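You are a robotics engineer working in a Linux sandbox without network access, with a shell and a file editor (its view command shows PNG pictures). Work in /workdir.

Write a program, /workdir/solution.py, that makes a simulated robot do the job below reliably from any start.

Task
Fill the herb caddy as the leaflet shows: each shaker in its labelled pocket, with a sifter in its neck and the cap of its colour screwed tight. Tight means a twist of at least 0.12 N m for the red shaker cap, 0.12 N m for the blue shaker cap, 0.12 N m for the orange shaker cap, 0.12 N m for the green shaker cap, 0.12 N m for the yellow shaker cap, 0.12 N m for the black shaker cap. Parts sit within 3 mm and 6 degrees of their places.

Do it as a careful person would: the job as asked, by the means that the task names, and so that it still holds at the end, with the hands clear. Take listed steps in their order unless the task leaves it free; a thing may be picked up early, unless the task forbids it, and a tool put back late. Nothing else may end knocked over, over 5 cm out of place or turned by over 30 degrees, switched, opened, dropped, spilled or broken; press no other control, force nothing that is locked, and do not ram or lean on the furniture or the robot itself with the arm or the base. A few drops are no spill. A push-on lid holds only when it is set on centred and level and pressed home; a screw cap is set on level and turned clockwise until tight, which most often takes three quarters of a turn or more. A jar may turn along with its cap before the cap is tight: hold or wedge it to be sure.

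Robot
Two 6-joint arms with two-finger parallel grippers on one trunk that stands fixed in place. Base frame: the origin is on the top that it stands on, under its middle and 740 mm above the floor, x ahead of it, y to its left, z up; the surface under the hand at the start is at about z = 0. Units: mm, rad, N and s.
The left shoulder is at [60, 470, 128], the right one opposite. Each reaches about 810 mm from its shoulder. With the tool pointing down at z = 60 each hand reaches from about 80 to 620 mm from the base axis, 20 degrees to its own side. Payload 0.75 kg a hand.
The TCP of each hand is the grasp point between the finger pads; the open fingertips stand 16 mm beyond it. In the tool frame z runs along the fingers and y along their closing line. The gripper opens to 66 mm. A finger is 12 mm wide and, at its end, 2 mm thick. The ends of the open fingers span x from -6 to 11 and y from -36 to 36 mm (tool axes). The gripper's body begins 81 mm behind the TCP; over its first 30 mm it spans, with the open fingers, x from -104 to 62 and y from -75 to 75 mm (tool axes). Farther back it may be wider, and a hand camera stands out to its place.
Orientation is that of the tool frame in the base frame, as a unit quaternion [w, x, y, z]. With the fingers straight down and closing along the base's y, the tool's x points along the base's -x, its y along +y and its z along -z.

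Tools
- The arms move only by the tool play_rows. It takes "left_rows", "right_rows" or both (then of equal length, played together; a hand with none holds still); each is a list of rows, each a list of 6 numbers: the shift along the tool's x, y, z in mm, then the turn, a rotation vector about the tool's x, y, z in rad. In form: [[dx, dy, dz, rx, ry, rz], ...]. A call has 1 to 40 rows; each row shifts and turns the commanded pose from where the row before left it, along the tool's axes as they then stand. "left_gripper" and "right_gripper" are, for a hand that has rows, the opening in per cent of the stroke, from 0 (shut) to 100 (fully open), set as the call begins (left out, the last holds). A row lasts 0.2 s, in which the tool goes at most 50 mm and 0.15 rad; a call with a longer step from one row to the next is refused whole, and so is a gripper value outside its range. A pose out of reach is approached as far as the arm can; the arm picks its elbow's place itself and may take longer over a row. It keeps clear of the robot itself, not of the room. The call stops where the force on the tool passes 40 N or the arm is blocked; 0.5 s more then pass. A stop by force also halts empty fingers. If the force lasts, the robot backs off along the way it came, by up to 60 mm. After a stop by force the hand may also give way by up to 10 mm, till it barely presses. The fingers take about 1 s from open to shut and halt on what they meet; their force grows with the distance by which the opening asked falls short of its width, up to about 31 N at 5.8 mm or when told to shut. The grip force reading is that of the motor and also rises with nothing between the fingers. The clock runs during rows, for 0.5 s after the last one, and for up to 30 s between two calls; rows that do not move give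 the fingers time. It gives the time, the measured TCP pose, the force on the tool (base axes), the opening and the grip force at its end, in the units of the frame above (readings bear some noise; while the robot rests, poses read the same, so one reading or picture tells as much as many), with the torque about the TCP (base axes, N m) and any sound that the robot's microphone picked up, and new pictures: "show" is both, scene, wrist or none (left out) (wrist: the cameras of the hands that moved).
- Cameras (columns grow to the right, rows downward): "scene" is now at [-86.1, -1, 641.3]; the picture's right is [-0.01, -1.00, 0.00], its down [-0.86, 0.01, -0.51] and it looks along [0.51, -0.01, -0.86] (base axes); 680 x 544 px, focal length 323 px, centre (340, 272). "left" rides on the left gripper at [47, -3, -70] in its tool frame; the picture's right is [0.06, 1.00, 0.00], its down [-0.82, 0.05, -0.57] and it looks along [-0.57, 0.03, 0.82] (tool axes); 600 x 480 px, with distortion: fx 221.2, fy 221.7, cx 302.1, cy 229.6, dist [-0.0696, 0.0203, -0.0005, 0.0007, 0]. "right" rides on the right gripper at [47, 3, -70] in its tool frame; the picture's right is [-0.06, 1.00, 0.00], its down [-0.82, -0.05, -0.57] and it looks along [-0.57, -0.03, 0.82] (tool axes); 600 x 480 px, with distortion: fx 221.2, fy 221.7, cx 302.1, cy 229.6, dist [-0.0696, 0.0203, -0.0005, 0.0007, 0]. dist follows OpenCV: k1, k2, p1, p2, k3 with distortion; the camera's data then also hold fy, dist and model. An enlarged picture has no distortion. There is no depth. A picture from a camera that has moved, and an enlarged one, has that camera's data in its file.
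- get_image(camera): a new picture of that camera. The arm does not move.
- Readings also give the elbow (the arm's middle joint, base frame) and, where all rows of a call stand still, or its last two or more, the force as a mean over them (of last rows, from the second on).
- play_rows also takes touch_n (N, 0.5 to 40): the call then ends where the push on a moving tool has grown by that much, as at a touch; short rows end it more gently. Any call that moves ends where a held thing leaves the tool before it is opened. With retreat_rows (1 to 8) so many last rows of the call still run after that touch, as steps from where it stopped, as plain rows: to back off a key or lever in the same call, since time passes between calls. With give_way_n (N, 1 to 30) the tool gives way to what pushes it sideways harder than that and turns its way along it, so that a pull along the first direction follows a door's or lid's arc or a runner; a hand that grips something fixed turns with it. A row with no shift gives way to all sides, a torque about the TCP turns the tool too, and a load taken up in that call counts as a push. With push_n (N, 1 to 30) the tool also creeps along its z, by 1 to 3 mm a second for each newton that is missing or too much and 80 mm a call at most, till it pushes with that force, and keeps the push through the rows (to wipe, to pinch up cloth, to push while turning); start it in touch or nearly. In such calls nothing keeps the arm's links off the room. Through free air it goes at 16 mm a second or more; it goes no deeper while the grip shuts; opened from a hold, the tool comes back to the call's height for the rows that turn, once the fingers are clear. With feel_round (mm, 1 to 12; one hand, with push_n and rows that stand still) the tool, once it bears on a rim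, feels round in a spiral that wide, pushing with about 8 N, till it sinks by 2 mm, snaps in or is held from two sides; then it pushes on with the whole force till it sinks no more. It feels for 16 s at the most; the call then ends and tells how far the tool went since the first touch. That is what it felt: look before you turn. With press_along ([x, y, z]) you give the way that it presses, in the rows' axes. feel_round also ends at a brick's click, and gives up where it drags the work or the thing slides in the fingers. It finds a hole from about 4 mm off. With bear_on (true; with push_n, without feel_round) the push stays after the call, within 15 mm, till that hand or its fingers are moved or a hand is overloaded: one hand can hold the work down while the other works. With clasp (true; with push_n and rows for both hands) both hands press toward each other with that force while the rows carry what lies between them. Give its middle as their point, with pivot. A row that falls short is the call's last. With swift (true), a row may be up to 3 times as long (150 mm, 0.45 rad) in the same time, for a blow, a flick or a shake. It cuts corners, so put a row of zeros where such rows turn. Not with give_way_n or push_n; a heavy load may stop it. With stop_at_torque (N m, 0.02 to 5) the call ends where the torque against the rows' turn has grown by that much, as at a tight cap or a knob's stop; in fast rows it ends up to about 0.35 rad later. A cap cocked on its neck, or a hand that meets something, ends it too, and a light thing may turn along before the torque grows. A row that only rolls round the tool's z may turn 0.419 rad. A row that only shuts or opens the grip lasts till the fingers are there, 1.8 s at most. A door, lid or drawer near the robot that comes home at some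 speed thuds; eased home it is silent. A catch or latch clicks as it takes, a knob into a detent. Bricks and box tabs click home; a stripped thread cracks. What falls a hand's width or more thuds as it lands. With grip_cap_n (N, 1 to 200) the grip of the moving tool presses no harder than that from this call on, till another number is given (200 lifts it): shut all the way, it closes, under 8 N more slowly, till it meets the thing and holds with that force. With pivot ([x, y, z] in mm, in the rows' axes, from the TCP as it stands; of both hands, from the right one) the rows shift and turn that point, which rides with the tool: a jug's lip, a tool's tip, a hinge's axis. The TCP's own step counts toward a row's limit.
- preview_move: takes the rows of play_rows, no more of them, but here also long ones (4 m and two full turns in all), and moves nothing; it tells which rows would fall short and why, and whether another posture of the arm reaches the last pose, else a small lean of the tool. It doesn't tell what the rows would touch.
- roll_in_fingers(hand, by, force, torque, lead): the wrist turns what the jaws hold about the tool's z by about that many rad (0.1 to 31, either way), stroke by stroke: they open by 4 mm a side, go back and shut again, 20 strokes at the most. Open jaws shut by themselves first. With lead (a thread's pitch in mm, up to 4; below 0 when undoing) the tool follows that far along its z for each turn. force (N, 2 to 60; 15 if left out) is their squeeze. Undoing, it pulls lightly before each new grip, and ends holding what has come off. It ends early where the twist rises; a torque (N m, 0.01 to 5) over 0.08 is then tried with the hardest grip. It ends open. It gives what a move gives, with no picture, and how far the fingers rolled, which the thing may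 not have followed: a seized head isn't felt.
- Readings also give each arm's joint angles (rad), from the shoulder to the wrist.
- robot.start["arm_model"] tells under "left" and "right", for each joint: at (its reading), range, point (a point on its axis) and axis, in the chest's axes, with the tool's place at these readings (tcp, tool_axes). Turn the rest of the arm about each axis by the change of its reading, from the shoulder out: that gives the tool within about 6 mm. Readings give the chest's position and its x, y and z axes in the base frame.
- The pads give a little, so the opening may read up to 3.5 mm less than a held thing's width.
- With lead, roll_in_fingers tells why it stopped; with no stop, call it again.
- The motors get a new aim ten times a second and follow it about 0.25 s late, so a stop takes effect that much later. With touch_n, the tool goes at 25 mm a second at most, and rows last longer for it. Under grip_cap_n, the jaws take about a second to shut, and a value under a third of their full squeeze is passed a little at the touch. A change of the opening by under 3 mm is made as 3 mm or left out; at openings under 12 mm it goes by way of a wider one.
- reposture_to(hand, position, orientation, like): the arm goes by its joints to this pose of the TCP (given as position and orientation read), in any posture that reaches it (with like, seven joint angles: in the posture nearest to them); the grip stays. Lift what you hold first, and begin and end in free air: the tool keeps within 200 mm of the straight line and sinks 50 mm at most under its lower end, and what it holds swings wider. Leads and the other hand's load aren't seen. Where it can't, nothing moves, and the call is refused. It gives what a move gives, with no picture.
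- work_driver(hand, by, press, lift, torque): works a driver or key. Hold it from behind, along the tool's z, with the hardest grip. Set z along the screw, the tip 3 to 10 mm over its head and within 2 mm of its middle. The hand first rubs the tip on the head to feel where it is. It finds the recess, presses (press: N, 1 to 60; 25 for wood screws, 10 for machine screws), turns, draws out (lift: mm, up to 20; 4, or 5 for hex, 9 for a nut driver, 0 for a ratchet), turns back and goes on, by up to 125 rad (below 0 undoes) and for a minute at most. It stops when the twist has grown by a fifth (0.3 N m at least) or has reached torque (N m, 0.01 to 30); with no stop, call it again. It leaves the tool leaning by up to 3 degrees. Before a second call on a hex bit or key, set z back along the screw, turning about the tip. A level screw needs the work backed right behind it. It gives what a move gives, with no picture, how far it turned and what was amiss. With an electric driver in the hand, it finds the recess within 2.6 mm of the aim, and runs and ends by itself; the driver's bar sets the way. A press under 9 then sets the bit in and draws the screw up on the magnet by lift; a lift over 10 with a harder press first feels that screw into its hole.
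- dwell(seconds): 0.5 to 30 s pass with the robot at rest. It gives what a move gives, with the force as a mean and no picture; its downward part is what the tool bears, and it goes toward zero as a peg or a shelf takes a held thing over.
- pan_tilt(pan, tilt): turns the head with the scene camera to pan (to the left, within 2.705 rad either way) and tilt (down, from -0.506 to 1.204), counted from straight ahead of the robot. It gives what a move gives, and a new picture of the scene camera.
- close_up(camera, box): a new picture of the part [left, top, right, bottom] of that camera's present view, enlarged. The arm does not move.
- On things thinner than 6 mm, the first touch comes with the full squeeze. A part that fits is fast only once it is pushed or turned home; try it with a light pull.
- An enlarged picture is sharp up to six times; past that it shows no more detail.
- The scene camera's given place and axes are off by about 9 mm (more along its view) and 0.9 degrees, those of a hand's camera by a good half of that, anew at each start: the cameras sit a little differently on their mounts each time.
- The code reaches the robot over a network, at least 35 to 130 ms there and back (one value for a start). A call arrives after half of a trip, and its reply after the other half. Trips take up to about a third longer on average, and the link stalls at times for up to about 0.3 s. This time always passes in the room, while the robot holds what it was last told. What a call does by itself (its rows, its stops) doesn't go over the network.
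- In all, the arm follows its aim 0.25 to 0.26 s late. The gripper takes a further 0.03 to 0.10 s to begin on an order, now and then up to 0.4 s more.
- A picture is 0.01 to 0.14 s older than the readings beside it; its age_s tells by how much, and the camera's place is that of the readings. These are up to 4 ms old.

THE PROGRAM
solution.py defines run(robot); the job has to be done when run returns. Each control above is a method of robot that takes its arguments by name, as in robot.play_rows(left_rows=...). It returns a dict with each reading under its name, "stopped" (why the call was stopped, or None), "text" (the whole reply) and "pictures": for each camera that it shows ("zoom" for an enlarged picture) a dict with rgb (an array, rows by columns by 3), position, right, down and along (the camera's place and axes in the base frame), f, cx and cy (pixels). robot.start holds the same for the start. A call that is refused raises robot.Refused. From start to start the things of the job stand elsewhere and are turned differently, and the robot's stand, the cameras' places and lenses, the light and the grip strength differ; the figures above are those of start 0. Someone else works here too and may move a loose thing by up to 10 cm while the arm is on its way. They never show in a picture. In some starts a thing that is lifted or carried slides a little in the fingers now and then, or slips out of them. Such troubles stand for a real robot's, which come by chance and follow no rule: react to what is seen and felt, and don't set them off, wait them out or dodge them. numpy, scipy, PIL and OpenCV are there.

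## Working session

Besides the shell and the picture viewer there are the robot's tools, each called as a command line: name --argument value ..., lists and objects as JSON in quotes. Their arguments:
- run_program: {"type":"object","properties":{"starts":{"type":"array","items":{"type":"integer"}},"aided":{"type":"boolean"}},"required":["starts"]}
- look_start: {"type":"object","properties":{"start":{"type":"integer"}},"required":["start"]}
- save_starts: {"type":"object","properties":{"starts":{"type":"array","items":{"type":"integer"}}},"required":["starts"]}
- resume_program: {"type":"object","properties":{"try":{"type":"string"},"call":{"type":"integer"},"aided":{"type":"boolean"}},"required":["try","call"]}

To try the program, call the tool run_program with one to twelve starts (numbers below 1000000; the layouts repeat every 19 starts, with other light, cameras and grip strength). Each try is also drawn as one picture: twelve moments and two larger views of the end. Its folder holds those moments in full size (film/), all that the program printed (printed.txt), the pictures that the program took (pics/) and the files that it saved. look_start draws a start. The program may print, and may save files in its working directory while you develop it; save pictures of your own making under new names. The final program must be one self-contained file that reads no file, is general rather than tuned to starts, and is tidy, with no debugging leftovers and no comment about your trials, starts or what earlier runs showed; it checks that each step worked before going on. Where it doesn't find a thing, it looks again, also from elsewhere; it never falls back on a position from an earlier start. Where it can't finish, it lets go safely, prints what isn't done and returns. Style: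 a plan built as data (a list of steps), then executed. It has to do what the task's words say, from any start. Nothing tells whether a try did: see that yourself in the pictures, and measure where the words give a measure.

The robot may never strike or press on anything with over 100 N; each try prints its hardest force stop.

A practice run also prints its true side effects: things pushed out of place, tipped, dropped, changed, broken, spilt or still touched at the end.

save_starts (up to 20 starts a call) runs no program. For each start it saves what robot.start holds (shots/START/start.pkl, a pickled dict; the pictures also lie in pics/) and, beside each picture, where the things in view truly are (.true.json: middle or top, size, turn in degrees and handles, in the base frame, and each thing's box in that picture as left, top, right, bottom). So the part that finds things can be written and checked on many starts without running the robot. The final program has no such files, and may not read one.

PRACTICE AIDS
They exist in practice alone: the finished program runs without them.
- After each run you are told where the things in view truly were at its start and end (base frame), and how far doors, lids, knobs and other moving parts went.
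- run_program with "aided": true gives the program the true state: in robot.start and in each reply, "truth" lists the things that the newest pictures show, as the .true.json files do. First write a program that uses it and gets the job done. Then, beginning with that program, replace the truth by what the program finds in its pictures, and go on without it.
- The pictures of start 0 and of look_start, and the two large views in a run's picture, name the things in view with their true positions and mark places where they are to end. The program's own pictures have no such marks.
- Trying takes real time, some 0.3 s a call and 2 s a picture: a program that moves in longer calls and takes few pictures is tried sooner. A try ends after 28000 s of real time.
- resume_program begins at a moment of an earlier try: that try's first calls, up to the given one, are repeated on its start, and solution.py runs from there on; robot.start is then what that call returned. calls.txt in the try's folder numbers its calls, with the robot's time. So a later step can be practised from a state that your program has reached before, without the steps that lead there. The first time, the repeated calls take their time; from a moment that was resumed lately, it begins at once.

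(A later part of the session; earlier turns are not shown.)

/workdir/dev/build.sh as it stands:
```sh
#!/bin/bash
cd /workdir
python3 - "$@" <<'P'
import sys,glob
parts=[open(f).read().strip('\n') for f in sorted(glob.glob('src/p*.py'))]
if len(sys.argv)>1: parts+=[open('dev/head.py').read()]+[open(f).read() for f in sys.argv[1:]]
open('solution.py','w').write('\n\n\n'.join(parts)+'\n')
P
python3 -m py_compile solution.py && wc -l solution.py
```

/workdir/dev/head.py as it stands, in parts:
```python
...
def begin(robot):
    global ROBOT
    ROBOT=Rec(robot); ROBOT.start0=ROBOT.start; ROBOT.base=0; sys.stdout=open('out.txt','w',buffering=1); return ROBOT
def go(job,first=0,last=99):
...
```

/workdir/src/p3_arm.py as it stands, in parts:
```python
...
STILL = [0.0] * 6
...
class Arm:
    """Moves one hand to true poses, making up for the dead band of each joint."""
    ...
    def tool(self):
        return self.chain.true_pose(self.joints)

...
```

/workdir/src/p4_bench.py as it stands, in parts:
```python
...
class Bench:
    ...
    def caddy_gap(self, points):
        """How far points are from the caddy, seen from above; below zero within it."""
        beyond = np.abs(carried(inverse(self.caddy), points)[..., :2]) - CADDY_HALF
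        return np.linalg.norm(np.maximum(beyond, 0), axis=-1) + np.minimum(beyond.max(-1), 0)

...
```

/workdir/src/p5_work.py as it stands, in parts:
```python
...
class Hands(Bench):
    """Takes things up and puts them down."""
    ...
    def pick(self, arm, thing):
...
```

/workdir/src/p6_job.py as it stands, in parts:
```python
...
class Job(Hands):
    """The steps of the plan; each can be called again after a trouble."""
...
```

run_program --starts '[211,192]' --aided true

```text
start 211: the program ran to its end; ended at 146 s after 107 calls; force stops 0; side effects: none; picture: runs/044_start211/film.png
truly, at the start (base frame, mm): bamboo herb caddy middle [331.0, -21.0, 17.0], turned 95.0 degrees; garlic shaker middle [394.0, 333.0, 41.0], turned -91.0 degrees; white sifter middle [248.0, 324.0, 11.0], turned -86.0 degrees; oregano shaker middle [398.0, 262.0, 41.0], turned -82.0 degrees; white sifter middle [252.0, 253.0, 11.0], turned -86.0 degrees; salt shaker middle [403.0, 190.0, 41.0], turned -78.0 degrees; white sifter middle [257.0, 181.0, 11.0], turned -86.0 degrees; chilli shaker middle [400.0, -230.0, 41.0], turned -96.0 degrees; white sifter middle [254.0, -229.0, 11.0], turned -91.0 degrees; pepper shaker middle [400.0, -302.0, 41.0], turned -87.0 degrees; white sifter middle [109.0, -336.0, 7.0], turned -40.0 degrees; seasoning shaker middle [399.0, -374.0, 41.0], turned -83.0 degrees; white sifter middle [179.0, -395.0, 7.0], turned -80.0 degrees; red shaker cap middle [321.0, 329.0, 15.0], turned -86.0 degrees; blue shaker cap middle [325.0, 257.0, 15.0], turned -86.0 degrees; orange shaker cap middle [330.0, 185.0, 15.0], turned -86.0 degrees
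truly, at the end (base frame, mm): bamboo herb caddy middle [331.0, -21.0, 17.0], turned 95.0 degrees; garlic shaker middle [394.0, 333.0, 41.0], turned -91.0 degrees; white sifter middle [248.0, 324.0, 11.0], turned -86.0 degrees; oregano shaker middle [398.0, 262.0, 41.0], turned -82.0 degrees; white sifter middle [252.0, 253.0, 11.0], turned -86.0 degrees; salt shaker middle [403.0, 190.0, 41.0], turned -78.0 degrees; white sifter middle [257.0, 181.0, 11.0], turned -86.0 degrees; chilli shaker middle [400.0, -230.0, 41.0], turned -96.0 degrees; white sifter middle [254.0, -229.0, 11.0], turned -91.0 degrees; pepper shaker middle [400.0, -302.0, 41.0], turned -87.0 degrees; white sifter middle [153.0, 72.0, 7.0], turned -14.0 degrees; seasoning shaker middle [399.0, -374.0, 41.0], turned -83.0 degrees; white sifter middle [169.0, -23.0, 7.0], turned 0.0 degrees; red shaker cap middle [321.0, 329.0, 15.0], turned -86.0 degrees; blue shaker cap middle [325.0, 257.0, 15.0], turned -86.0 degrees; orange shaker cap middle [330.0, 185.0, 15.0], turned -86.0 degrees

start 192: the program ran to its end; ended at 152 s after 114 calls; force stops 0; side effects: none; picture: runs/044_start192/film.png
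truly, at the start (base frame, mm): bamboo herb caddy middle [330.0, -21.0, 17.0], turned 95.0 degrees; garlic shaker middle [394.0, 333.0, 41.0], turned -91.0 degrees; white sifter middle [248.0, 324.0, 11.0], turned -86.0 degrees; oregano shaker middle [398.0, 261.0, 41.0], turned -82.0 degrees; white sifter middle [252.0, 252.0, 11.0], turned -86.0 degrees; salt shaker middle [403.0, 189.0, 41.0], turned -78.0 degrees; white sifter middle [257.0, 181.0, 11.0], turned -86.0 degrees; chilli shaker middle [400.0, -230.0, 41.0], turned -96.0 degrees; white sifter middle [254.0, -229.0, 11.0], turned -91.0 degrees; pepper shaker middle [400.0, -302.0, 41.0], turned -87.0 degrees; white sifter middle [108.0, -336.0, 7.0], turned -40.0 degrees; seasoning shaker middle [399.0, -374.0, 41.0], turned -83.0 degrees; white sifter middle [179.0, -395.0, 7.0], turned -80.0 degrees; red shaker cap middle [321.0, 329.0, 15.0], turned -86.0 degrees; blue shaker cap middle [325.0, 257.0, 15.0], turned -86.0 degrees; orange shaker cap middle [330.0, 185.0, 15.0], turned -86.0 degrees
truly, at the end (base frame, mm): bamboo herb caddy middle [330.0, -21.0, 17.0], turned 95.0 degrees; garlic shaker middle [394.0, 333.0, 41.0], turned -91.0 degrees; white sifter middle [248.0, 324.0, 11.0], turned -86.0 degrees; oregano shaker middle [398.0, 261.0, 41.0], turned -82.0 degrees; white sifter middle [252.0, 252.0, 11.0], turned -86.0 degrees; salt shaker middle [403.0, 189.0, 41.0], turned -78.0 degrees; white sifter middle [257.0, 181.0, 11.0], turned -86.0 degrees; chilli shaker middle [400.0, -230.0, 41.0], turned -96.0 degrees; white sifter middle [254.0, -229.0, 11.0], turned -91.0 degrees; pepper shaker middle [400.0, -302.0, 41.0], turned -87.0 degrees; white sifter middle [161.0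, 66.0, 7.0], turned -15.0 degrees; seasoning shaker middle [399.0, -374.0, 41.0], turned -83.0 degrees; white sifter middle [169.0, -42.0, 7.0], turned -30.0 degrees; red shaker cap middle [321.0, 329.0, 15.0], turned -86.0 degrees; blue shaker cap middle [325.0, 257.0, 15.0], turned -86.0 degrees; orange shaker cap middle [330.0, 185.0, 15.0], turned -86.0 degrees
```

```bash
cd /workdir; cut -c1-170 runs/044_start*/out.txt; tail -5 runs/044_start211/printed.txt
```

```text
STEP 0 find the caddy and its parts call 0 t 0 real 0
  caddy [324. -13.   0.] y95.6 t0.0 loose 18
STEP 1 calibrate the right arm call 8 t 5.7 real 12
DONE call 32 t 47.8 real 38
radius 138.17324953414345
      see sifter None w20 [ 1.7 -1.6  0.5 -0.  -0.  -0.2] s1.00 n102 #35
    examine ('[ 180.2 -390.     8.4]', 'slant 0') #34-35
      see sifter None w8 [-0.  -0.7 -0.9  0.  -0.1 -0.3] s1.00 n99 #38
    pick ('right', 'sifter', None, '[ 178.5 -388.3    0.8] y40.6 t0.0', 33.8) #32-41
      see sifter None w8 [-0.4  1.   1.7  2.7  3.2 -0.1] s0.99 n86 #42
    check_held [ 0.9  1.  22.2] y-0.8 t13.0 p12 #41-42
      see sifter None w8 [ 0.5  0.7 -0.3  1.8 -2.2 -0.1] s1.00 n87 #45
    check_held [ 0.3  0.4 22.4] y-0.1 t13.6 p14 #44-45
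    touch_down ('[165.4 -40.    7. ]', 'slant 0', 'pitch 14', '[ 0.4 -0.  -0.6  0.  -0.   0.2]') #45-47
    set_down [165.4 -40.    0. ] y104.9 t0.0 #42-50
      see sifter None w20 [-0.4  0.2  0.1  0.  -0.  -0.3] s1.00 n97 #53
    examine ('[165.  -39.8   7.1]', 'slant 0') #52-53
      see sifter None w8 [ 0.3  0.2 -1.   0.  -0.   0. ] s1.00 n99 #55
    pick ('right', 'sifter', None, '[165.4 -40.    0. ] y104.9 t0.0', 33.9) #50-65
      see sifter None w8 [ 0.2 -0.   0.6  0.2 -0.5 -0.2] s1.00 n93 #66
    check_held [ 3.4 -0.2 23.6] y-14.8 t0.5 p0 #65-66
      see sifter None w8 [-0.2 -0.5  1.3 -0.6  0.1  0.2] s1.00 n92 #69
    check_held [ 3.9 -0.1 22.2] y-15.0 t0.8 p-1 #68-69
    touch_down ('[164.6 -37.4   7.1]', 'slant 0', 'pitch -1', '[-0.4  2.6 -0.3 -0.  -0.2  0. ]') #69-71
    set_down [164.6 -37.4   0. ] y90.0 t0.0 #66-74
radius 142.8296818496845
      see sifter None w20 [ 1.  -2.4 -0.2  0.  -0.  -0.2] s1.00 n102 #77
    examine ('[ 108.4 -332.8    7.9]', 'slant 0') #76-77
      see sifter None w8 [ 0.5 -0.6 -0.6 -0.  -0.  -0.1] s1.00 n98 #80
    pick ('right', 'sifter', None, '[ 107.4 -330.4    1.1] y20.8 t0.0', 33.9) #74-85
      see sifter None w8 [ 0.6  0.3 -0.2 -0.1 -2.  -0.2] s1.00 n87 #86
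    check_held [ 0.4 -0.5 22.5] y44.7 t13.2 p13 #85-86
      see sifter None w8 [-0.4  0.   0.1  0.2  1.7  0.2] s1.00 n87 #89
    check_held [ 0.3 -0.1 22.3] y44.4 t13.6 p14 #88-89
    touch_down ('[155.   69.3   7.7]', 'slant 3', 'pitch 14', '[-0.  -0.5 -0.6  0.2 -0.2  0. ]') #89-91
    set_down [155.   69.6   0. ] y59.9 t0.0 #86-94
      see sifter None w20 [-0.8 -0.5 -0.1  0.1 -0.   0.1] s1.00 n97 #97
    examine ('[154.3  69.1   6.9]', 'slant 0') #96-97
      see sifter None w8 [ 0.4 -0.4 -0.6 -0.1 -0.  -0. ] s1.00 n100 #99
    pick ('right', 'sifter', None, '[155.   69.6   0. ] y59.9 t0.0', 34.1) #94-103
      see sifter None w8 [ 0.2  0.2  1.2 -0.3 -0.7 -0.1] s1.00 n93 #104
    check_held [ 2.2 -0.2 22.8] y30.0 t0.9 p-0 #103-104
      see sifter None w8 [-0.1  0.2 -0.   0.5 -0.1  0.4] s1.00 n93 #107
    check_held [ 2.  -0.1 22.8] y29.6 t0.7 p0 #106-107
    touch_down ('[155.4  71.5   7.1]', 'slant 1', 'pitch 0', '[ 0.3  1.3  0.7  0.5 -0.1  0.1]') #107-109
    set_down [155.4  71.6   0. ] y45.5 t0.0 #104-112
STEP 0 find the caddy and its parts call 0 t 0 real 0
  caddy [330.1 -22.6   0. ] y94.5 t0.0 loose 18
STEP 1 calibrate the right arm call 8 t 7.9 real 13
DONE call 32 t 49.7 real 39
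radius 138.17464754770276
      see sifter None w20 [-0.5 -2.5 -1.1  0.  -0.   0.3] s1.00 n102 #35
    examine ('[ 176.8 -397.3    7.3]', 'slant 0') #34-35
      see sifter None w8 [ 0.2 -0.1 -0.4  0.  -0.  -0. ] s1.00 n96 #38
    pick ('right', 'sifter', None, '[ 177.3 -394.8    1.4] y39.0 t0.0', 33.9) #32-42
      see sifter None w8 [ 0.1  0.1 -0.3  0.2  0.1  0.2] s1.00 n90 #43
    check_held [ 0.3  0.1 23.4] y-14.8 t14.2 p14 #42-43
      see sifter None w8 [ 0.   0.5 -1.2  0.6 -0.4  1.4] s1.00 n90 #46
    check_held [-0.5 -0.  24.4] y-16.0 t14.7 p15 #45-46
    touch_down ('[170.5 -23.6   7.1]', 'slant 1', 'pitch 15', '[ 0.5  1.3  0.   0.5 -0.2  0. ]') #46-48
    set_down [170.6 -23.5   0. ] y121.6 t0.0 #43-51
      see sifter None w20 [-0.6 -0.   0.1  0.   0.   1.8] s1.00 n98 #54
    examine ('[170.  -23.5   7.1]', 'slant 0') #53-54
      see sifter None w8 [ 0.4 -0.  -0.6  0.  -0.  -3.3] s1.00 n100 #56
    pick ('right', 'sifter', None, '[170.6 -23.5   0. ] y121.6 t0.0', 33.9) #51-60
      see sifter None w8 [ 0.1  0.   0.1 -0.1 -0.   1.1] s1.00 n94 #61
    check_held [ 2.6 -0.1 23.1] y-43.0 t0.5 p-1 #60-61
      see sifter None w8 [-0.1 -0.1  0.2 -0.3  0.2  0.5] s1.00 n94 #64
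    check_held [ 2.7 -0.  22.9] y-43.5 t0.8 p-1 #63-64
    touch_down ('[170.7 -24.4   7. ]', 'slant 0', 'pitch -1', '[ 0.7  0.6 -0.5 -0.1 -0.1 -0. ]') #64-66
    set_down [170.7 -24.4   0. ] y118.5 t0.0 #61-69
radius 141.9490595122237
      see sifter None w20 [ 0.2 -3.6 -1.4  0.  -0.  -0.1] s1.00 n102 #72
    examine ('[ 107.7 -339.5    6.5]', 'slant 0') #71-72
      see sifter None w8 [ 0.2 -0.4  0.   0.1 -0.   1.5] s0.99 n92 #75
    pick ('right', 'sifter', None, '[ 107.5 -335.9    0.9] y19.6 t0.1', 33.9) #69-80
      see sifter None w8 [ 0.2  0.6 -0.2  0.5 -0.1  0.4] s1.00 n90 #81
    check_held [-1.  0. 23.] y42.2 t14.0 p14 #80-81
      see sifter None w8 [-0.  -0.2  0.3 -0.6 -0.2 -0.7] s1.00 n90 #84
    check_held [-0.7  0.1 22.8] y43.0 t13.4 p13 #83-84
    touch_down ('[154.7  71.7   8.2]', 'slant 5', 'pitch 13', '[-0.2  2.   0.2  0.6 -0.1 -0.1]') #84-86
    set_down [154.8  72.3   0. ] y46.2 t0.0 #81-89
      see sifter None w20 [-0.7 -1.   0.1  0.  -0.  -1. ] s1.00 n98 #91
    examine ('[154.1  71.3   7.1]', 'slant 0') #90-91
      see sifter None w8 [ 0.1 -0.1  0.1 -0.1  0.1 -1. ] s1.00 n100 #93
    pick ('right', 'sifter', None, '[154.8  72.3   0. ] y46.2 t0.0', 34.1) #89-96
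      see sifter None w8 [ 0.3  1.4  0.2  0.2 -0.1  0.8] s1.00 n94 #97
    check_held [ 1.2  0.1 23.5] y30.0 t0.1 p-0 #96-97
      see sifter None w8 [-0.1 -0.3  0.4  0.1  0.3 -0. ] s1.00 n93 #100
    check_held [ 1.5  0.1 23.2] y30.0 t0.2 p-0 #99-100
    touch_down ('[155.2  70.7   7. ]', 'slant 0', 'pitch -0', '[ 0.2  0.7 -0.3  0.2 -0.   0.2]') #100-102
    set_down [155.2  70.7   0. ] y45.2 t0.0 #97-105
```

```bash
cd /workdir; ls runs | tail -3; ls dev; cat dev/e14.py; sed -n '/STEP 7/,/STEP 9/p' runs/040_start121/out.txt | cut -c1-170
```

```text
043_start211
044_start192
044_start211
a1.py
a2.py
a3.py
a4.py
a5.py
a6.py
a7.py
a8.py
build.sh
cal.pkl
d1.py
d2.py
d3.py
d4.py
d5.py
d6.py
d7.py
e1.py
e10.py
e11.py
e12.py
e13.py
e14.py
e15.py
e16.py
e17.py
e2.py
e3.py
e4.py
e5.py
e6.py
e7.py
e8.py
e9.py
f1.py
f2.py
full.py
fv.py
g1.py
g2.py
g3.py
g4.py
g5.py
g6.py
h1.py
h2.py
h3.py
h4.py
h5.py
h6.py
h7.py
h8.py
h9.py
head.py
j1.py
j2.py
j3.py
j4.py
j5.py
j6.py
jl.py
k1.py
m1.py
m2.py
m3.py
m4.py
m5.py
mont.py
ol.py
pv.py
rep.py
s1.py
s2.py
sub.py
sum.sh
t1.py
t10.py
t11.py
t12.py
t13.py
t14.py
t15.py
t16.py
t2.py
t3.py
t4.py
t5.py
t6.py
t7.py
t8.py
t9.py
v0.py
x0.py
def upset(job,n_jars,n_caps,n_sifters):
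    seed=int(abs(job.caddy[0,3]*100))%100000; rng=np.random.default_rng(seed)
    jars=[t for t in job.loose if t.kind=='shaker']; caps=[t for t in job.loose if t.kind=='cap']; sif=[t for t in job.loose if t.kind=='sifter' and job.reach_to(t.pose[:3,3])>200]
    todo=[jars[i] for i in rng.permutation(len(jars))[:n_jars]]+[caps[i] for i in rng.permutation(len(caps))[:n_caps]]+[sif[i] for i in rng.permutation(len(sif))[:n_sifters]]
    used=[]
    for th in todo:
        arm=job.nearer_arm(th.pose[:3,3])
        try:
            job.pick(arm,th)
            for k in range(400):
                p=np.array([rng.uniform(200,440),rng.uniform(60,330)*arm.mirror[1],0])
                if 260<arm.chain.radius(p)<480 and job.caddy_gap(p)>25 and all(apart(p,u)>85 for u in used) and all(apart(p,t.pose[:3,3])>55 for t in job.loose): break
            used.append(p)
            az=bearing(p-arm.chain.shoulder); tilt=(rng.uniform(.55,.7) if th.kind=='shaker' else rng.uniform(1.1,1.35))*rng.choice([-1,1])
            z=(100 if th.kind=='shaker' else 120)
            T=arm.chain.from_polar([az,arm.chain.radius(p),z,tilt,0,rng.uniform(-2,2)])
            arm.move(raised(arm.tool,170)); arm.move(raised(T,190),T); arm.held=None; arm.grip(66); arm.move(raised(T,190)); arm.move(pointing_down(at_height(p,190),az))
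            print('dropped',th.kind,th.colour,p,'tilt',tilt)
        except Trouble as t:
            print('trouble',t); job.let_go(arm)
def odd(job):
    truth={}
    for z in ZONES:
        job.scene(z)
        for t in ROBOT.truth or []: truth[t['name'],tuple(t['centre'])]=t
    print('TRUTH',[(t['name'],t['centre'],t['tilt']) for t in truth.values() if ('shaker' in t['name'] or 'sifter' in t['name']) and t['tilt']>5])
def run(robot):
    robot=begin(robot); job=Job(robot); go(job,0,4)
    upset(job,2,2,2); job.survey(); odd(job); job.search(); dump_state(job,'state_up'); print('CALL',robot.n)
    right_all(job)
def right_all(job):
    for th in [t for t in job.loose if slant_of(t.pose)>.1 or t.kind=='cap']:
        if not any(th is t for t in job.loose): continue
        arm=job.use(job.nearer_arm(place_of(th))); print('RIGHT',th.kind,th.colour,place_of(th),deg(slant_of(th.pose)))
        try:
            if slant_of(th.pose)<.1:
                arm.travel(raised(grasp_of(th,job.best_yaw(arm,th)),SAFE_HEIGHT),SAFE_HEIGHT,56); job.forget(th); th=job.examine(arm,th)[0]; job.loose.append(th)
                if slant_of(th.pose)<.3: continue
            job.pick(arm,th); t=job.set_down(arm,[arm])
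        except Trouble as t:
            print('TROUBLE',t)
            for a in job.arms: job.let_go(a)
    for a in job.arms: job.park(a)
    odd(job)
STEP 7 stand the blue shaker in its pocket call 170 t 250.1 real 219
      see shaker blue w20 [ 0.1 -1.2  2.6 -0.2 -0.1 -1.2] s0.87 n98 #175
    examine ('[402.5 251.   42.3]', 'slant 0') #174-175
      see shaker blue w8 [-0.  -0.3 -0.3 -0.1 -0.   0.3] s0.94 n103 #177
    pick ('left', 'shaker', 'blue', '[402.5 252.2   2.7] y14.1 t0.2', 41.3) #170-180
    !! 182 stopped in row 5 (left hand): the held thing left the tool; the commanded pose is now the measured one []
stand the blue shaker in its pocket: the left arm was stopped: stopped in row 5 (left hand): the held thing left the tool; the commanded pose is now the measured one
    survey ([], []) #188-194
      see shaker blue w20 [-0.6 -2.1  2.9 -0.  -0.1 -0.2] s0.86 n96 #197
    examine ('[388.5 257.1  41.2]', 'slant 0') #196-197
      see shaker blue w8 [-0.   0.   1.4 -0.  -0.1  0.2] s0.93 n101 #199
    pick ('left', 'shaker', 'blue', '[389.1 259.3   1.3] y87.5 t0.2', 41.3) #194-202
    check_caddy [-0.3 -1.2 -0.1  0.1] #204-205
      see shaker blue w8 [ 0.4 -0.3 -0.6 -0.3 -0.3  0.4] s0.86 n67 #206
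    check_held [ 4.6 -0.4 57.9] y-90.4 t0.3 p-0 #205-206
    dip ('9.9', '[-0.2  0.8 -8.7]', [-2.0, 3.4, 0.1]) #208-209
    dip ('3.1', '[-0.3 -0.3 -3.4]', [-3.2, 6.3, -2.3]) #209-210
    dip ('6.6', '[-0.3  0.7 -3.8]', [-2.1, 5.6, 4.2]) #211-212
    lower (True, '[ 0.2  0.5 -0.3  0.3  0.1]', 'r430') #206-212
      see shaker blue w10 [-0.2  0.5 -0.8  0.1  0.1 -0.7] s0.76 n86 #217
    confirm [ 0.3 -0.5 -0.8] y-0.8 t0.2 #215-217
STEP 8 stand the black shaker in its pocket call 217 t 310.2 real 271
      see shaker black w20 [ 1.7  1.9  3.3  0.1 -0.   0.2] s0.84 n94 #222
    examine ('[ 403.7 -239.2   41.6]', 'slant 0') #221-222
      see shaker black w8 [ 0.3 -0.1  0.4 -0.   0.  -0.8] s0.84 n93 #224
    pick ('right', 'shaker', 'black', '[ 402.1 -241.1    1.3] y4.4 t0.1', 41.3) #217-227
    !! 229 stopped in row 18 (right hand): the held thing left the tool; the commanded pose is now the measured one []
stand the black shaker in its pocket: the right arm was stopped: stopped in row 18 (right hand): the held thing left the tool; the commanded pose is now the measured one
    survey ([], [('shaker', 'black', '[313.6 -93.9  23.3]', 103)]) #235-241
      see shaker black w20 NONE #244
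    examine ('[312.5 -93.9  27.8]', 'slant 101') #243-244
      see shaker black w8 [ 1.8  0.5 -0.9 -1.5 -0.8  1.6] s0.73 n75 #246
    pick ('right', 'shaker', 'black', '[ 312.4 -129.9   31.9] y88.4 t76.6', 41.3) #241-250
    turning_place (array([  30., -180.,    0.]), 0.10308160852270021) #250-250
      see shaker black w8 [ 0.5  1.3  1.5 -1.6  0.3 -1.1] s0.78 n62 #253
    check_held [49.4  1.2 -7.1] y1.0 t76.6 p-103 #252-253
    touch_down ('[  29.7 -179.8   21.6]', 'slant 90', 'pitch -103', '[-0.3  0.2 -2.7  0.   0.3  0.1]') #254-256
      see shaker black w8 [-2.1  0.5 -3.  -0.6 -2.  -0.7] s0.65 n44 #263
    check_held [39.7  0.7 40.5] y1.1 t48.3 p-48 #262-263
    touch_down ('[  28.9 -180.5   37.2]', 'slant 0', 'pitch -48', '[-1.1 -0.4 -1.6 -0.3 -0.1  0.2]') #264-266
    set_down [  29.  -180.2    0. ] y5.2 t0.0 #250-269
      see shaker black w20 [-4.1 -0.9 -2.1 -0.2 -0.1 -0.3] s0.76 n84 #272
    examine ('[  24.8 -181.    34.9]', 'slant 0') #271-272
      see shaker black w8 [ 0.5 -0.3  0.8 -0.1 -0.  -0.1] s0.95 n105 #274
    pick ('right', 'shaker', 'black', '[  29.  -180.2    0. ] y5.2 t0.0', 41.3) #269-277
      see shaker black w8 [ 0.9 -0.1 -0.2 -0.3 -0.2  0.2] s0.81 n64 #280
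    check_held [ 1.5 -0.1 57.5] y89.8 t0.7 p1 #279-280
    touch_down ('[130.3  94.8  37. ]', 'slant 0', 'pitch 1', '[ 0.3 -0.2 -1.7  0.1 -0.  -0.2]') #280-282
    set_down [130.3  94.9   0. ] y-90.2 t0.0 #277-285
      see shaker black w20 [ 0.4  2.4  0.9  0.1 -0.1 -0.1] s0.81 n91 #290
    examine ('[130.6  97.2  37.9]', 'slant 0') #289-290
      see shaker black w8 [ 0.1  0.1 -0.2  0.  -0.  -0. ] s0.90 n99 #292
    pick ('left', 'shaker', 'black', '[130.3  94.9   0. ] y-90.2 t0.0', 41.3) #285-295
    check_caddy [-0.3 -0.1 -0.4 -0. ] #297-298
      see shaker black w8 [ 0.8 -0.8 -1.1 -0.5 -0.6 -0. ] s0.63 n52 #299
    check_held [ 1.8 -0.7 58.9] y90.0 t0.9 p1 #298-299
    dip ('9.5', '[-0.2  0.2 -6.9]', [0.5, -2.1, 1.9]) #300-301
    dip ('4.6', '[-0.3  0.2 -3. ]', [-1.7, 2.1, 1.4]) #301-302
    dip ('7.3', '[-0.2  0.4 -4.7]', [-5.0, 7.3, 3.3]) #303-304
    lower (True, '[ 0.2 -0.2 -0.4  0.6 -0.1]', 'r475') #299-304
      see shaker black w10 [ 0.3  0.1 -1.  -0.  -0.  -0.7] s0.76 n85 #309
    confirm [-0.3 -0.1 -1. ] y89.3 t0.1 #307-309
STEP 9 stand the yellow shaker in its pocket call 309 t 487.1 real 437
```

```bash
cd /workdir; cat > dev/e18.py <<'P'
# dev only: lets parts fall at random moments while they are carried
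def run(robot):
    robot=begin(robot); job=Job(robot)
    rng=np.random.default_rng(int(robot.start['pictures']['scene']['rgb'].astype(int).sum())%100000)
    st=dict(left=None,count=0)
    inner=Arm.rows; pick=Hands.pick
    def pk(self,arm,thing):
        st['left']=None; pick(self,arm,thing)
        if st['count']<4 and rng.random()<.17: st['left']=int(rng.uniform(0,48))
    def rows(self,rows,opening=None,**o):
        if self.held and st['left'] is not None and not o and opening is None:
            k=st['left']
            if k<len(rows):
                st['left']=None; st['count']+=1
                if k: inner(self,rows[:k])
                print('DROP',self.held.kind,self.held.colour,(self.tool@self.held.pose)[:3,3],'gap %.0f'%job.caddy_gap(self.tool[:3,3]),'#%d'%ROBOT.n)
                inner(self,rows[k:k+2],self.opening+7); r=inner(self,[STILL],0)
                r['stopped']='dev: the held thing left the tool'; return r
            st['left']-=len(rows)
        return inner(self,rows,opening,**o)
    Hands.pick=pk; Arm.rows=rows
    go(job)
P
dev/build.sh dev/e18.py
```

```text
2139 solution.py
```

run_program --starts '[132,133,134,137,138,139,140,141]' --aided true

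```text
start 132: the program ran to its end; ended at 1457 s after 909 calls; force stops 0; side effects: none; picture: runs/045_start132/film.png
truly, at the start (base frame, mm): bamboo herb caddy middle [291.0, 53.0, 17.0], turned -177.0 degrees; garlic shaker middle [400.0, 363.0, 41.0], turned -95.0 degrees; white sifter middle [254.0, 362.0, 11.0], turned -90.0 degrees; oregano shaker middle [400.0, 291.0, 41.0], turned -86.0 degrees; white sifter middle [254.0, 290.0, 11.0], turned -90.0 degrees; salt shaker middle [400.0, 219.0, 41.0], turned -82.0 degrees; white sifter middle [254.0, 218.0, 11.0], turned -90.0 degrees; chilli shaker middle [394.0, -178.0, 41.0], turned -95.0 degrees; white sifter middle [248.0, -178.0, 11.0], turned -90.0 degrees; pepper shaker middle [394.0, -250.0, 41.0], turned -86.0 degrees; white sifter middle [155.0, -257.0, 7.0], turned -126.0 degrees; seasoning shaker middle [394.0, -322.0, 41.0], turned -82.0 degrees; white sifter middle [217.0, -308.0, 11.0], turned 16.0 degrees; red shaker cap middle [327.0, 362.0, 15.0], turned -90.0 degrees; blue shaker cap middle [327.0, 290.0, 15.0], turned -90.0 degrees; orange shaker cap middle [327.0, 218.0, 15.0], turned -90.0 degrees
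truly, at the end (base frame, mm): bamboo herb caddy middle [287.0, 63.0, 17.0], turned -178.0 degrees; garlic shaker middle [361.0, 98.0, 49.0], turned -90.0 degrees; oregano shaker middle [365.0, 16.0, 49.0], turned 1.0 degrees; salt shaker middle [209.0, 92.0, 49.0], turned -90.0 degrees; chilli shaker middle [288.0, 13.0, 49.0], turned -179.0 degrees; pepper shaker middle [285.0, 95.0, 49.0], turned 90.0 degrees; seasoning shaker middle [213.0, 10.0, 49.0], turned 1.0 degrees; red shaker cap middle [288.0, 13.0, 86.0], turned -108.0 degrees; blue shaker cap middle [209.0, 92.0, 86.0], turned 167.0 degrees; orange shaker cap middle [213.0, 10.0, 86.0], turned -149.0 degrees; green shaker cap middle [365.0, 16.0, 86.0], turned -38.0 degrees; yellow shaker cap middle [361.0, 98.0, 86.0], turned -51.0 degrees; black shaker cap middle [285.0, 95.0, 86.0], turned 19.0 degrees; first steel tray middle [326.0, 290.0, 6.0], turned -90.0 degrees; letter r block middle [294.0, 555.0, 13.0], turned -176.0 degrees; second steel tray middle [320.0, -250.0, 6.0], turned -90.0 degrees

start 133: the program ran to its end; ended at 1247 s after 797 calls; force stops 0; side effects: none; picture: runs/045_start133/film.png
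truly, at the start (base frame, mm): bamboo herb caddy middle [306.0, 25.0, 17.0], turned 20.0 degrees; garlic shaker middle [407.0, 371.0, 41.0], turned -95.0 degrees; white sifter middle [261.0, 371.0, 11.0], turned -90.0 degrees; oregano shaker middle [407.0, 299.0, 41.0], turned -86.0 degrees; white sifter middle [261.0, 299.0, 11.0], turned -90.0 degrees; salt shaker middle [407.0, 227.0, 41.0], turned -82.0 degrees; white sifter middle [261.0, 227.0, 11.0], turned -90.0 degrees; chilli shaker middle [394.0, -178.0, 41.0], turned -95.0 degrees; white sifter middle [248.0, -178.0, 11.0], turned -90.0 degrees; pepper shaker middle [394.0, -250.0, 41.0], turned -86.0 degrees; white sifter middle [172.0, -294.0, 7.0], turned 154.0 degrees; seasoning shaker middle [394.0, -322.0, 41.0], turned -82.0 degrees; white sifter middle [248.0, -322.0, 11.0], turned -90.0 degrees; red shaker cap middle [334.0, 371.0, 15.0], turned -90.0 degrees; blue shaker cap middle [334.0, 299.0, 15.0], turned -90.0 degrees; orange shaker cap middle [334.0, 227.0, 15.0], turned -90.0 degrees
truly, at the end (base frame, mm): bamboo herb caddy middle [306.0, 25.0, 17.0], turned 19.0 degrees; garlic shaker middle [246.0, -30.0, 49.0], turned 108.0 degrees; oregano shaker middle [218.0, 47.0, 49.0], turned -163.0 degrees; salt shaker middle [389.0, 20.0, 49.0], turned -74.0 degrees; chilli shaker middle [290.0, 72.0, 49.0], turned 18.0 degrees; pepper shaker middle [317.0, -5.0, 49.0], turned -74.0 degrees; white sifter middle [317.0, -4.0, 87.0], turned 101.0 degrees; seasoning shaker middle [361.0, 97.0, 49.0], turned 19.0 degrees; white sifter middle [246.0, -31.0, 87.0], turned 74.0 degrees; red shaker cap middle [290.0, 72.0, 86.0], turned -144.0 degrees; blue shaker cap middle [389.0, 20.0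, 86.0], turned -160.0 degrees; orange shaker cap middle [361.0, 97.0, 86.0], turned -130.0 degrees; green shaker cap middle [218.0, 47.0, 86.0], turned -87.0 degrees; yellow shaker cap middle [246.0, -30.0, 86.0], turned -87.0 degrees; black shaker cap middle [317.0, -5.0, 86.0], turned -91.0 degrees; first steel tray middle [333.0, 299.0, 6.0], turned -90.0 degrees

start 134: the program ran to its end; ended at 1983 s after 1259 calls; force stops 0; side effects: none; picture: runs/045_start134/film.png
truly, at the start (base frame, mm): bamboo herb caddy middle [362.0, 15.0, 17.0], turned -90.0 degrees; garlic shaker middle [400.0, 388.0, 41.0], turned -94.0 degrees; white sifter middle [254.0, 387.0, 11.0], turned -89.0 degrees; oregano shaker middle [400.0, 316.0, 41.0], turned -85.0 degrees; white sifter middle [254.0, 315.0, 11.0], turned -89.0 degrees; salt shaker middle [401.0, 244.0, 41.0], turned -81.0 degrees; white sifter middle [255.0, 243.0, 11.0], turned -89.0 degrees; chilli shaker middle [394.0, -178.0, 41.0], turned -95.0 degrees; white sifter middle [248.0, -178.0, 11.0], turned -90.0 degrees; pepper shaker middle [394.0, -250.0, 41.0], turned -86.0 degrees; white sifter middle [263.0, -292.0, 11.0], turned -21.0 degrees; seasoning shaker middle [394.0, -322.0, 41.0], turned -82.0 degrees; white sifter middle [172.0, -279.0, 7.0], turned -27.0 degrees; red shaker cap middle [327.0, 388.0, 15.0], turned -89.0 degrees; blue shaker cap middle [327.0, 316.0, 15.0], turned -89.0 degrees; orange shaker cap middle [328.0, 244.0, 15.0], turned -89.0 degrees
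truly, at the end (base frame, mm): bamboo herb caddy middle [346.0, 33.0, 17.0], turned -89.0 degrees; garlic shaker middle [312.0, 109.0, 49.0], turned -1.0 degrees; oregano shaker middle [393.0, 110.0, 49.0], turned 89.0 degrees; salt shaker middle [315.0, -44.0, 49.0], turned 89.0 degrees; chilli shaker middle [396.0, 34.0, 49.0], turned -91.0 degrees; pepper shaker middle [313.0, 32.0, 49.0], turned 87.0 degrees; seasoning shaker middle [397.0, -42.0, 49.0], turned 180.0 degrees; red shaker cap middle [396.0, 34.0, 86.0], turned -84.0 degrees; blue shaker cap middle [315.0, -44.0, 86.0], turned -140.0 degrees; orange shaker cap middle [397.0, -42.0, 86.0], turned 135.0 degrees; green shaker cap middle [393.0, 110.0, 86.0], turned -5.0 degrees; yellow shaker cap middle [312.0, 109.0, 86.0], turned -42.0 degrees; black shaker cap middle [313.0, 32.0, 86.0], turned -61.0 degrees; first steel tray middle [324.0, 307.0, 6.0], turned -88.0 degrees; letter r block middle [294.0, 555.0, 13.0], turned -176.0 degrees; second steel tray middle [320.0, -250.0, 6.0], turned -90.0 degrees

start 137: the program ran to its end; ended at 1667 s after 1052 calls; force stops 0; side effects: none; picture: runs/045_start137/film.png
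truly, at the start (base frame, mm): bamboo herb caddy middle [327.0, 12.0, 17.0], turned -93.0 degrees; garlic shaker middle [380.0, 395.0, 41.0], turned -89.0 degrees; white sifter middle [234.0, 379.0, 11.0], turned -84.0 degrees; oregano shaker middle [388.0, 323.0, 41.0], turned -80.0 degrees; white sifter middle [242.0, 307.0, 11.0], turned -84.0 degrees; salt shaker middle [396.0, 252.0, 41.0], turned -76.0 degrees; white sifter middle [250.0, 235.0, 11.0], turned -84.0 degrees; chilli shaker middle [402.0, -183.0, 41.0], turned -95.0 degrees; white sifter middle [256.0, -183.0, 11.0], turned -90.0 degrees; pepper shaker middle [401.0, -255.0, 41.0], turned -86.0 degrees; white sifter middle [243.0, -354.0, 11.0], turned 24.0 degrees; seasoning shaker middle [401.0, -327.0, 41.0], turned -82.0 degrees; white sifter middle [89.0, -263.0, 7.0], turned 50.0 degrees; red shaker cap middle [307.0, 387.0, 15.0], turned -84.0 degrees; blue shaker cap middle [315.0, 315.0, 15.0], turned -84.0 degrees; orange shaker cap middle [323.0, 244.0, 15.0], turned -84.0 degrees
truly, at the end (base frame, mm): bamboo herb caddy middle [327.0, 12.0, 17.0], turned -93.0 degrees; garlic shaker middle [298.0, 89.0, 49.0], turned 85.0 degrees; oregano shaker middle [380.0, 85.0, 49.0], turned 86.0 degrees; salt shaker middle [291.0, -63.0, 49.0], turned -5.0 degrees; chilli shaker middle [377.0, 9.0, 49.0], turned -94.0 degrees; pepper shaker middle [294.0, 14.0, 49.0], turned -2.0 degrees; seasoning shaker middle [373.0, -66.0, 49.0], turned 174.0 degrees; red shaker cap middle [377.0, 9.0, 86.0], turned -90.0 degrees; blue shaker cap middle [291.0, -63.0, 86.0], turned 97.0 degrees; orange shaker cap middle [373.0, -66.0, 86.0], turned 172.0 degrees; green shaker cap middle [380.0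, 85.0, 86.0], turned -3.0 degrees; yellow shaker cap middle [298.0, 89.0, 86.0], turned -4.0 degrees; black shaker cap middle [294.0, 14.0, 86.0], turned -82.0 degrees; first steel tray middle [314.0, 315.0, 6.0], turned -84.0 degrees; letter r block middle [294.0, 555.0, 13.0], turned -176.0 degrees; second steel tray middle [327.0, -256.0, 6.0], turned -90.0 degrees

start 138: the program ran to its end; ended at 1799 s after 1074 calls; force stops 0; side effects: none; picture: runs/045_start138/film.png
truly, at the start (base frame, mm): bamboo herb caddy middle [301.0, 33.0, 17.0], turned -64.0 degrees; garlic shaker middle [394.0, 394.0, 41.0], turned -94.0 degrees; white sifter middle [248.0, 391.0, 11.0], turned -89.0 degrees; oregano shaker middle [395.0, 322.0, 41.0], turned -85.0 degrees; white sifter middle [249.0, 319.0, 11.0], turned -89.0 degrees; salt shaker middle [397.0, 250.0, 41.0], turned -81.0 degrees; white sifter middle [251.0, 247.0, 11.0], turned -89.0 degrees; chilli shaker middle [394.0, -178.0, 41.0], turned -95.0 degrees; white sifter middle [248.0, -178.0, 11.0], turned -90.0 degrees; pepper shaker middle [394.0, -250.0, 41.0], turned -86.0 degrees; white sifter middle [180.0, -339.0, 9.0], turned -90.0 degrees; seasoning shaker middle [394.0, -322.0, 41.0], turned -82.0 degrees; white sifter middle [254.0, -285.0, 11.0], turned 100.0 degrees; red shaker cap middle [321.0, 393.0, 15.0], turned -89.0 degrees; blue shaker cap middle [322.0, 321.0, 15.0], turned -89.0 degrees; orange shaker cap middle [324.0, 249.0, 15.0], turned -89.0 degrees
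truly, at the end (base frame, mm): bamboo herb caddy middle [288.0, 20.0, 17.0], turned -63.0 degrees; garlic shaker middle [225.0, 74.0, 49.0], turned -156.0 degrees; oregano shaker middle [298.0, 111.0, 49.0], turned -66.0 degrees; salt shaker middle [295.0, -62.0, 49.0], turned 25.0 degrees; chilli shaker middle [332.0, 43.0, 49.0], turned -65.0 degrees; pepper shaker middle [260.0, 6.0, 49.0], turned 26.0 degrees; seasoning shaker middle [367.0, -25.0, 49.0], turned -156.0 degrees; red shaker cap middle [332.0, 43.0, 86.0], turned -109.0 degrees; blue shaker cap middle [295.0, -62.0, 86.0], turned -78.0 degrees; orange shaker cap middle [367.0, -25.0, 86.0], turned -176.0 degrees; green shaker cap middle [298.0, 111.0, 86.0], turned 105.0 degrees; yellow shaker cap middle [225.0, 74.0, 86.0], turned 1.0 degrees; black shaker cap middle [260.0, 6.0, 86.0], turned -80.0 degrees; first steel tray middle [322.0, 321.0, 6.0], turned -89.0 degrees; letter r block middle [294.0, 555.0, 13.0], turned -176.0 degrees; second steel tray middle [320.0, -250.0, 6.0], turned -90.0 degrees

start 139: the program ran to its end; ended at 1534 s after 811 calls; force stops 2, the hardest at 58 N; side effects: none; picture: runs/045_start139/film.png
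truly, at the start (base frame, mm): bamboo herb caddy middle [352.0, -29.0, 17.0], turned 178.0 degrees; garlic shaker middle [431.0, 326.0, 41.0], turned -92.0 degrees; white sifter middle [285.0, 317.0, 11.0], turned -87.0 degrees; oregano shaker middle [435.0, 254.0, 41.0], turned -83.0 degrees; white sifter middle [289.0, 245.0, 11.0], turned -87.0 degrees; salt shaker middle [439.0, 182.0, 41.0], turned -79.0 degrees; white sifter middle [294.0, 173.0, 11.0], turned -87.0 degrees; chilli shaker middle [449.0, -226.0, 41.0], turned -93.0 degrees; white sifter middle [303.0, -232.0, 11.0], turned -88.0 degrees; pepper shaker middle [452.0, -298.0, 41.0], turned -84.0 degrees; white sifter middle [306.0, -303.0, 11.0], turned -88.0 degrees; seasoning shaker middle [454.0, -370.0, 41.0], turned -80.0 degrees; white sifter middle [288.0, -362.0, 11.0], turned 40.0 degrees; red shaker cap middle [358.0, 321.0, 15.0], turned -87.0 degrees; blue shaker cap middle [362.0, 249.0, 15.0], turned -87.0 degrees; orange shaker cap middle [367.0, 178.0, 15.0], turned -87.0 degrees
truly, at the end (base frame, mm): bamboo herb caddy middle [314.0, 18.0, 17.0], turned 178.0 degrees; garlic shaker middle [391.0, 48.0, 49.0], turned -1.0 degrees; white sifter middle [391.0, 48.0, 87.0], turned -47.0 degrees; oregano shaker middle [388.0, -34.0, 49.0], turned 178.0 degrees; white sifter middle [316.0, 50.0, 87.0], turned 32.0 degrees; salt shaker middle [240.0, 52.0, 49.0], turned 178.0 degrees; white sifter middle [240.0, 52.0, 87.0], turned 150.0 degrees; chilli shaker middle [313.0, -32.0, 49.0], turned 178.0 degrees; white sifter middle [236.0, -29.0, 87.0], turned 15.0 degrees; pepper shaker middle [315.0, 50.0, 49.0], turned -1.0 degrees; white sifter middle [313.0, -31.0, 87.0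], turned -166.0 degrees; seasoning shaker middle [236.0, -29.0, 49.0], turned -2.0 degrees; white sifter middle [389.0, -34.0, 87.0], turned 17.0 degrees; red shaker cap middle [365.0, 313.0, 15.0], turned -88.0 degrees; blue shaker cap middle [367.0, 241.0, 15.0], turned -88.0 degrees; orange shaker cap middle [369.0, 169.0, 15.0], turned -88.0 degrees

start 140: the program ran to its end; ended at 1820 s after 1109 calls; force stops 8, the hardest at 65 N; side effects: none; picture: runs/045_start140/film.png
truly, at the start (base frame, mm): bamboo herb caddy middle [303.0, 30.0, 17.0], turned 170.0 degrees; garlic shaker middle [387.0, 385.0, 41.0], turned -90.0 degrees; white sifter middle [242.0, 373.0, 11.0], turned -85.0 degrees; oregano shaker middle [393.0, 313.0, 41.0], turned -81.0 degrees; white sifter middle [248.0, 301.0, 11.0], turned -85.0 degrees; salt shaker middle [399.0, 241.0, 41.0], turned -77.0 degrees; white sifter middle [254.0, 229.0, 11.0], turned -85.0 degrees; chilli shaker middle [394.0, -178.0, 41.0], turned -95.0 degrees; white sifter middle [248.0, -178.0, 11.0], turned -90.0 degrees; pepper shaker middle [394.0, -250.0, 41.0], turned -86.0 degrees; white sifter middle [175.0, -257.0, 7.0], turned 8.0 degrees; seasoning shaker middle [394.0, -322.0, 41.0], turned -82.0 degrees; white sifter middle [221.0, -324.0, 11.0], turned -134.0 degrees; red shaker cap middle [314.0, 379.0, 15.0], turned -85.0 degrees; blue shaker cap middle [320.0, 307.0, 15.0], turned -85.0 degrees; orange shaker cap middle [326.0, 235.0, 15.0], turned -85.0 degrees
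truly, at the end (base frame, mm): bamboo herb caddy middle [302.0, 29.0, 17.0], turned 171.0 degrees; garlic shaker middle [382.0, 49.0, 49.0], turned -99.0 degrees; white sifter middle [309.0, 60.0, 87.0], turned 16.0 degrees; oregano shaker middle [370.0, -33.0, 49.0], turned -101.0 degrees; white sifter middle [387.0, 303.0, 11.0], turned 108.0 degrees; salt shaker middle [251.0, 390.0, 25.0], turned 117.0 degrees; chilli shaker middle [294.0, -21.0, 49.0], turned 169.0 degrees; pepper shaker middle [308.0, 61.0, 49.0], turned 171.0 degrees; seasoning shaker middle [219.0, -9.0, 49.0], turned -13.0 degrees; white sifter middle [382.0, 48.0, 87.0], turned 90.0 degrees; red shaker cap middle [294.0, -21.0, 86.0], turned -128.0 degrees; blue shaker cap middle [570.0, 761.0, 25.0], turned 91.0 degrees; orange shaker cap middle [219.0, -9.0, 86.0], turned 163.0 degrees; green shaker cap middle [370.0, -33.0, 86.0], turned -99.0 degrees; yellow shaker cap middle [321.0, -250.0, 15.0], turned -90.0 degrees; black shaker cap middle [321.0, -322.0, 15.0], turned -90.0 degrees

start 141: the program ran to its end; ended at 1166 s after 709 calls; force stops 0; side effects: none; picture: runs/045_start141/film.png
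truly, at the start (base frame, mm): bamboo herb caddy middle [294.0, 54.0, 17.0], turned 86.0 degrees; garlic shaker middle [388.0, 394.0, 41.0], turned -94.0 degrees; white sifter middle [242.0, 392.0, 11.0], turned -89.0 degrees; oregano shaker middle [390.0, 322.0, 41.0], turned -85.0 degrees; white sifter middle [244.0, 320.0, 11.0], turned -89.0 degrees; salt shaker middle [391.0, 250.0, 41.0], turned -81.0 degrees; white sifter middle [245.0, 248.0, 11.0], turned -89.0 degrees; chilli shaker middle [394.0, -178.0, 41.0], turned -95.0 degrees; white sifter middle [248.0, -178.0, 11.0], turned -90.0 degrees; pepper shaker middle [394.0, -250.0, 41.0], turned -86.0 degrees; white sifter middle [163.0, -232.0, 7.0], turned -20.0 degrees; seasoning shaker middle [394.0, -322.0, 41.0], turned -82.0 degrees; white sifter middle [93.0, -306.0, 7.0], turned -126.0 degrees; red shaker cap middle [315.0, 393.0, 15.0], turned -89.0 degrees; blue shaker cap middle [317.0, 321.0, 15.0], turned -89.0 degrees; orange shaker cap middle [318.0, 249.0, 15.0], turned -89.0 degrees
truly, at the end (base frame, mm): bamboo herb caddy middle [293.0, 54.0, 17.0], turned 86.0 degrees; garlic shaker middle [321.0, -24.0, 49.0], turned 177.0 degrees; white sifter middle [319.0, 182.0, 17.0], turned -10.0 degrees; oregano shaker middle [239.0, -19.0, 49.0], turned -94.0 degrees; white sifter middle [325.0, 51.0, 87.0], turned 119.0 degrees; salt shaker middle [329.0, 128.0, 49.0], turned -94.0 degrees; white sifter middle [249.0, 132.0, 87.0], turned 45.0 degrees; chilli shaker middle [244.0, 56.0, 49.0], turned -94.0 degrees; white sifter middle [244.0, 56.0, 87.0], turned -15.0 degrees; pepper shaker middle [325.0, 52.0, 49.0], turned -93.0 degrees; white sifter middle [239.0, -19.0, 87.0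], turned -164.0 degrees; seasoning shaker middle [249.0, 132.0, 49.0], turned 86.0 degrees; white sifter middle [330.0, 128.0, 87.0], turned -14.0 degrees; red shaker cap middle [315.0, 394.0, 15.0], turned -89.0 degrees; blue shaker cap middle [316.0, 322.0, 15.0], turned -89.0 degrees; orange shaker cap middle [318.0, 250.0, 15.0], turned -89.0 degrees
```

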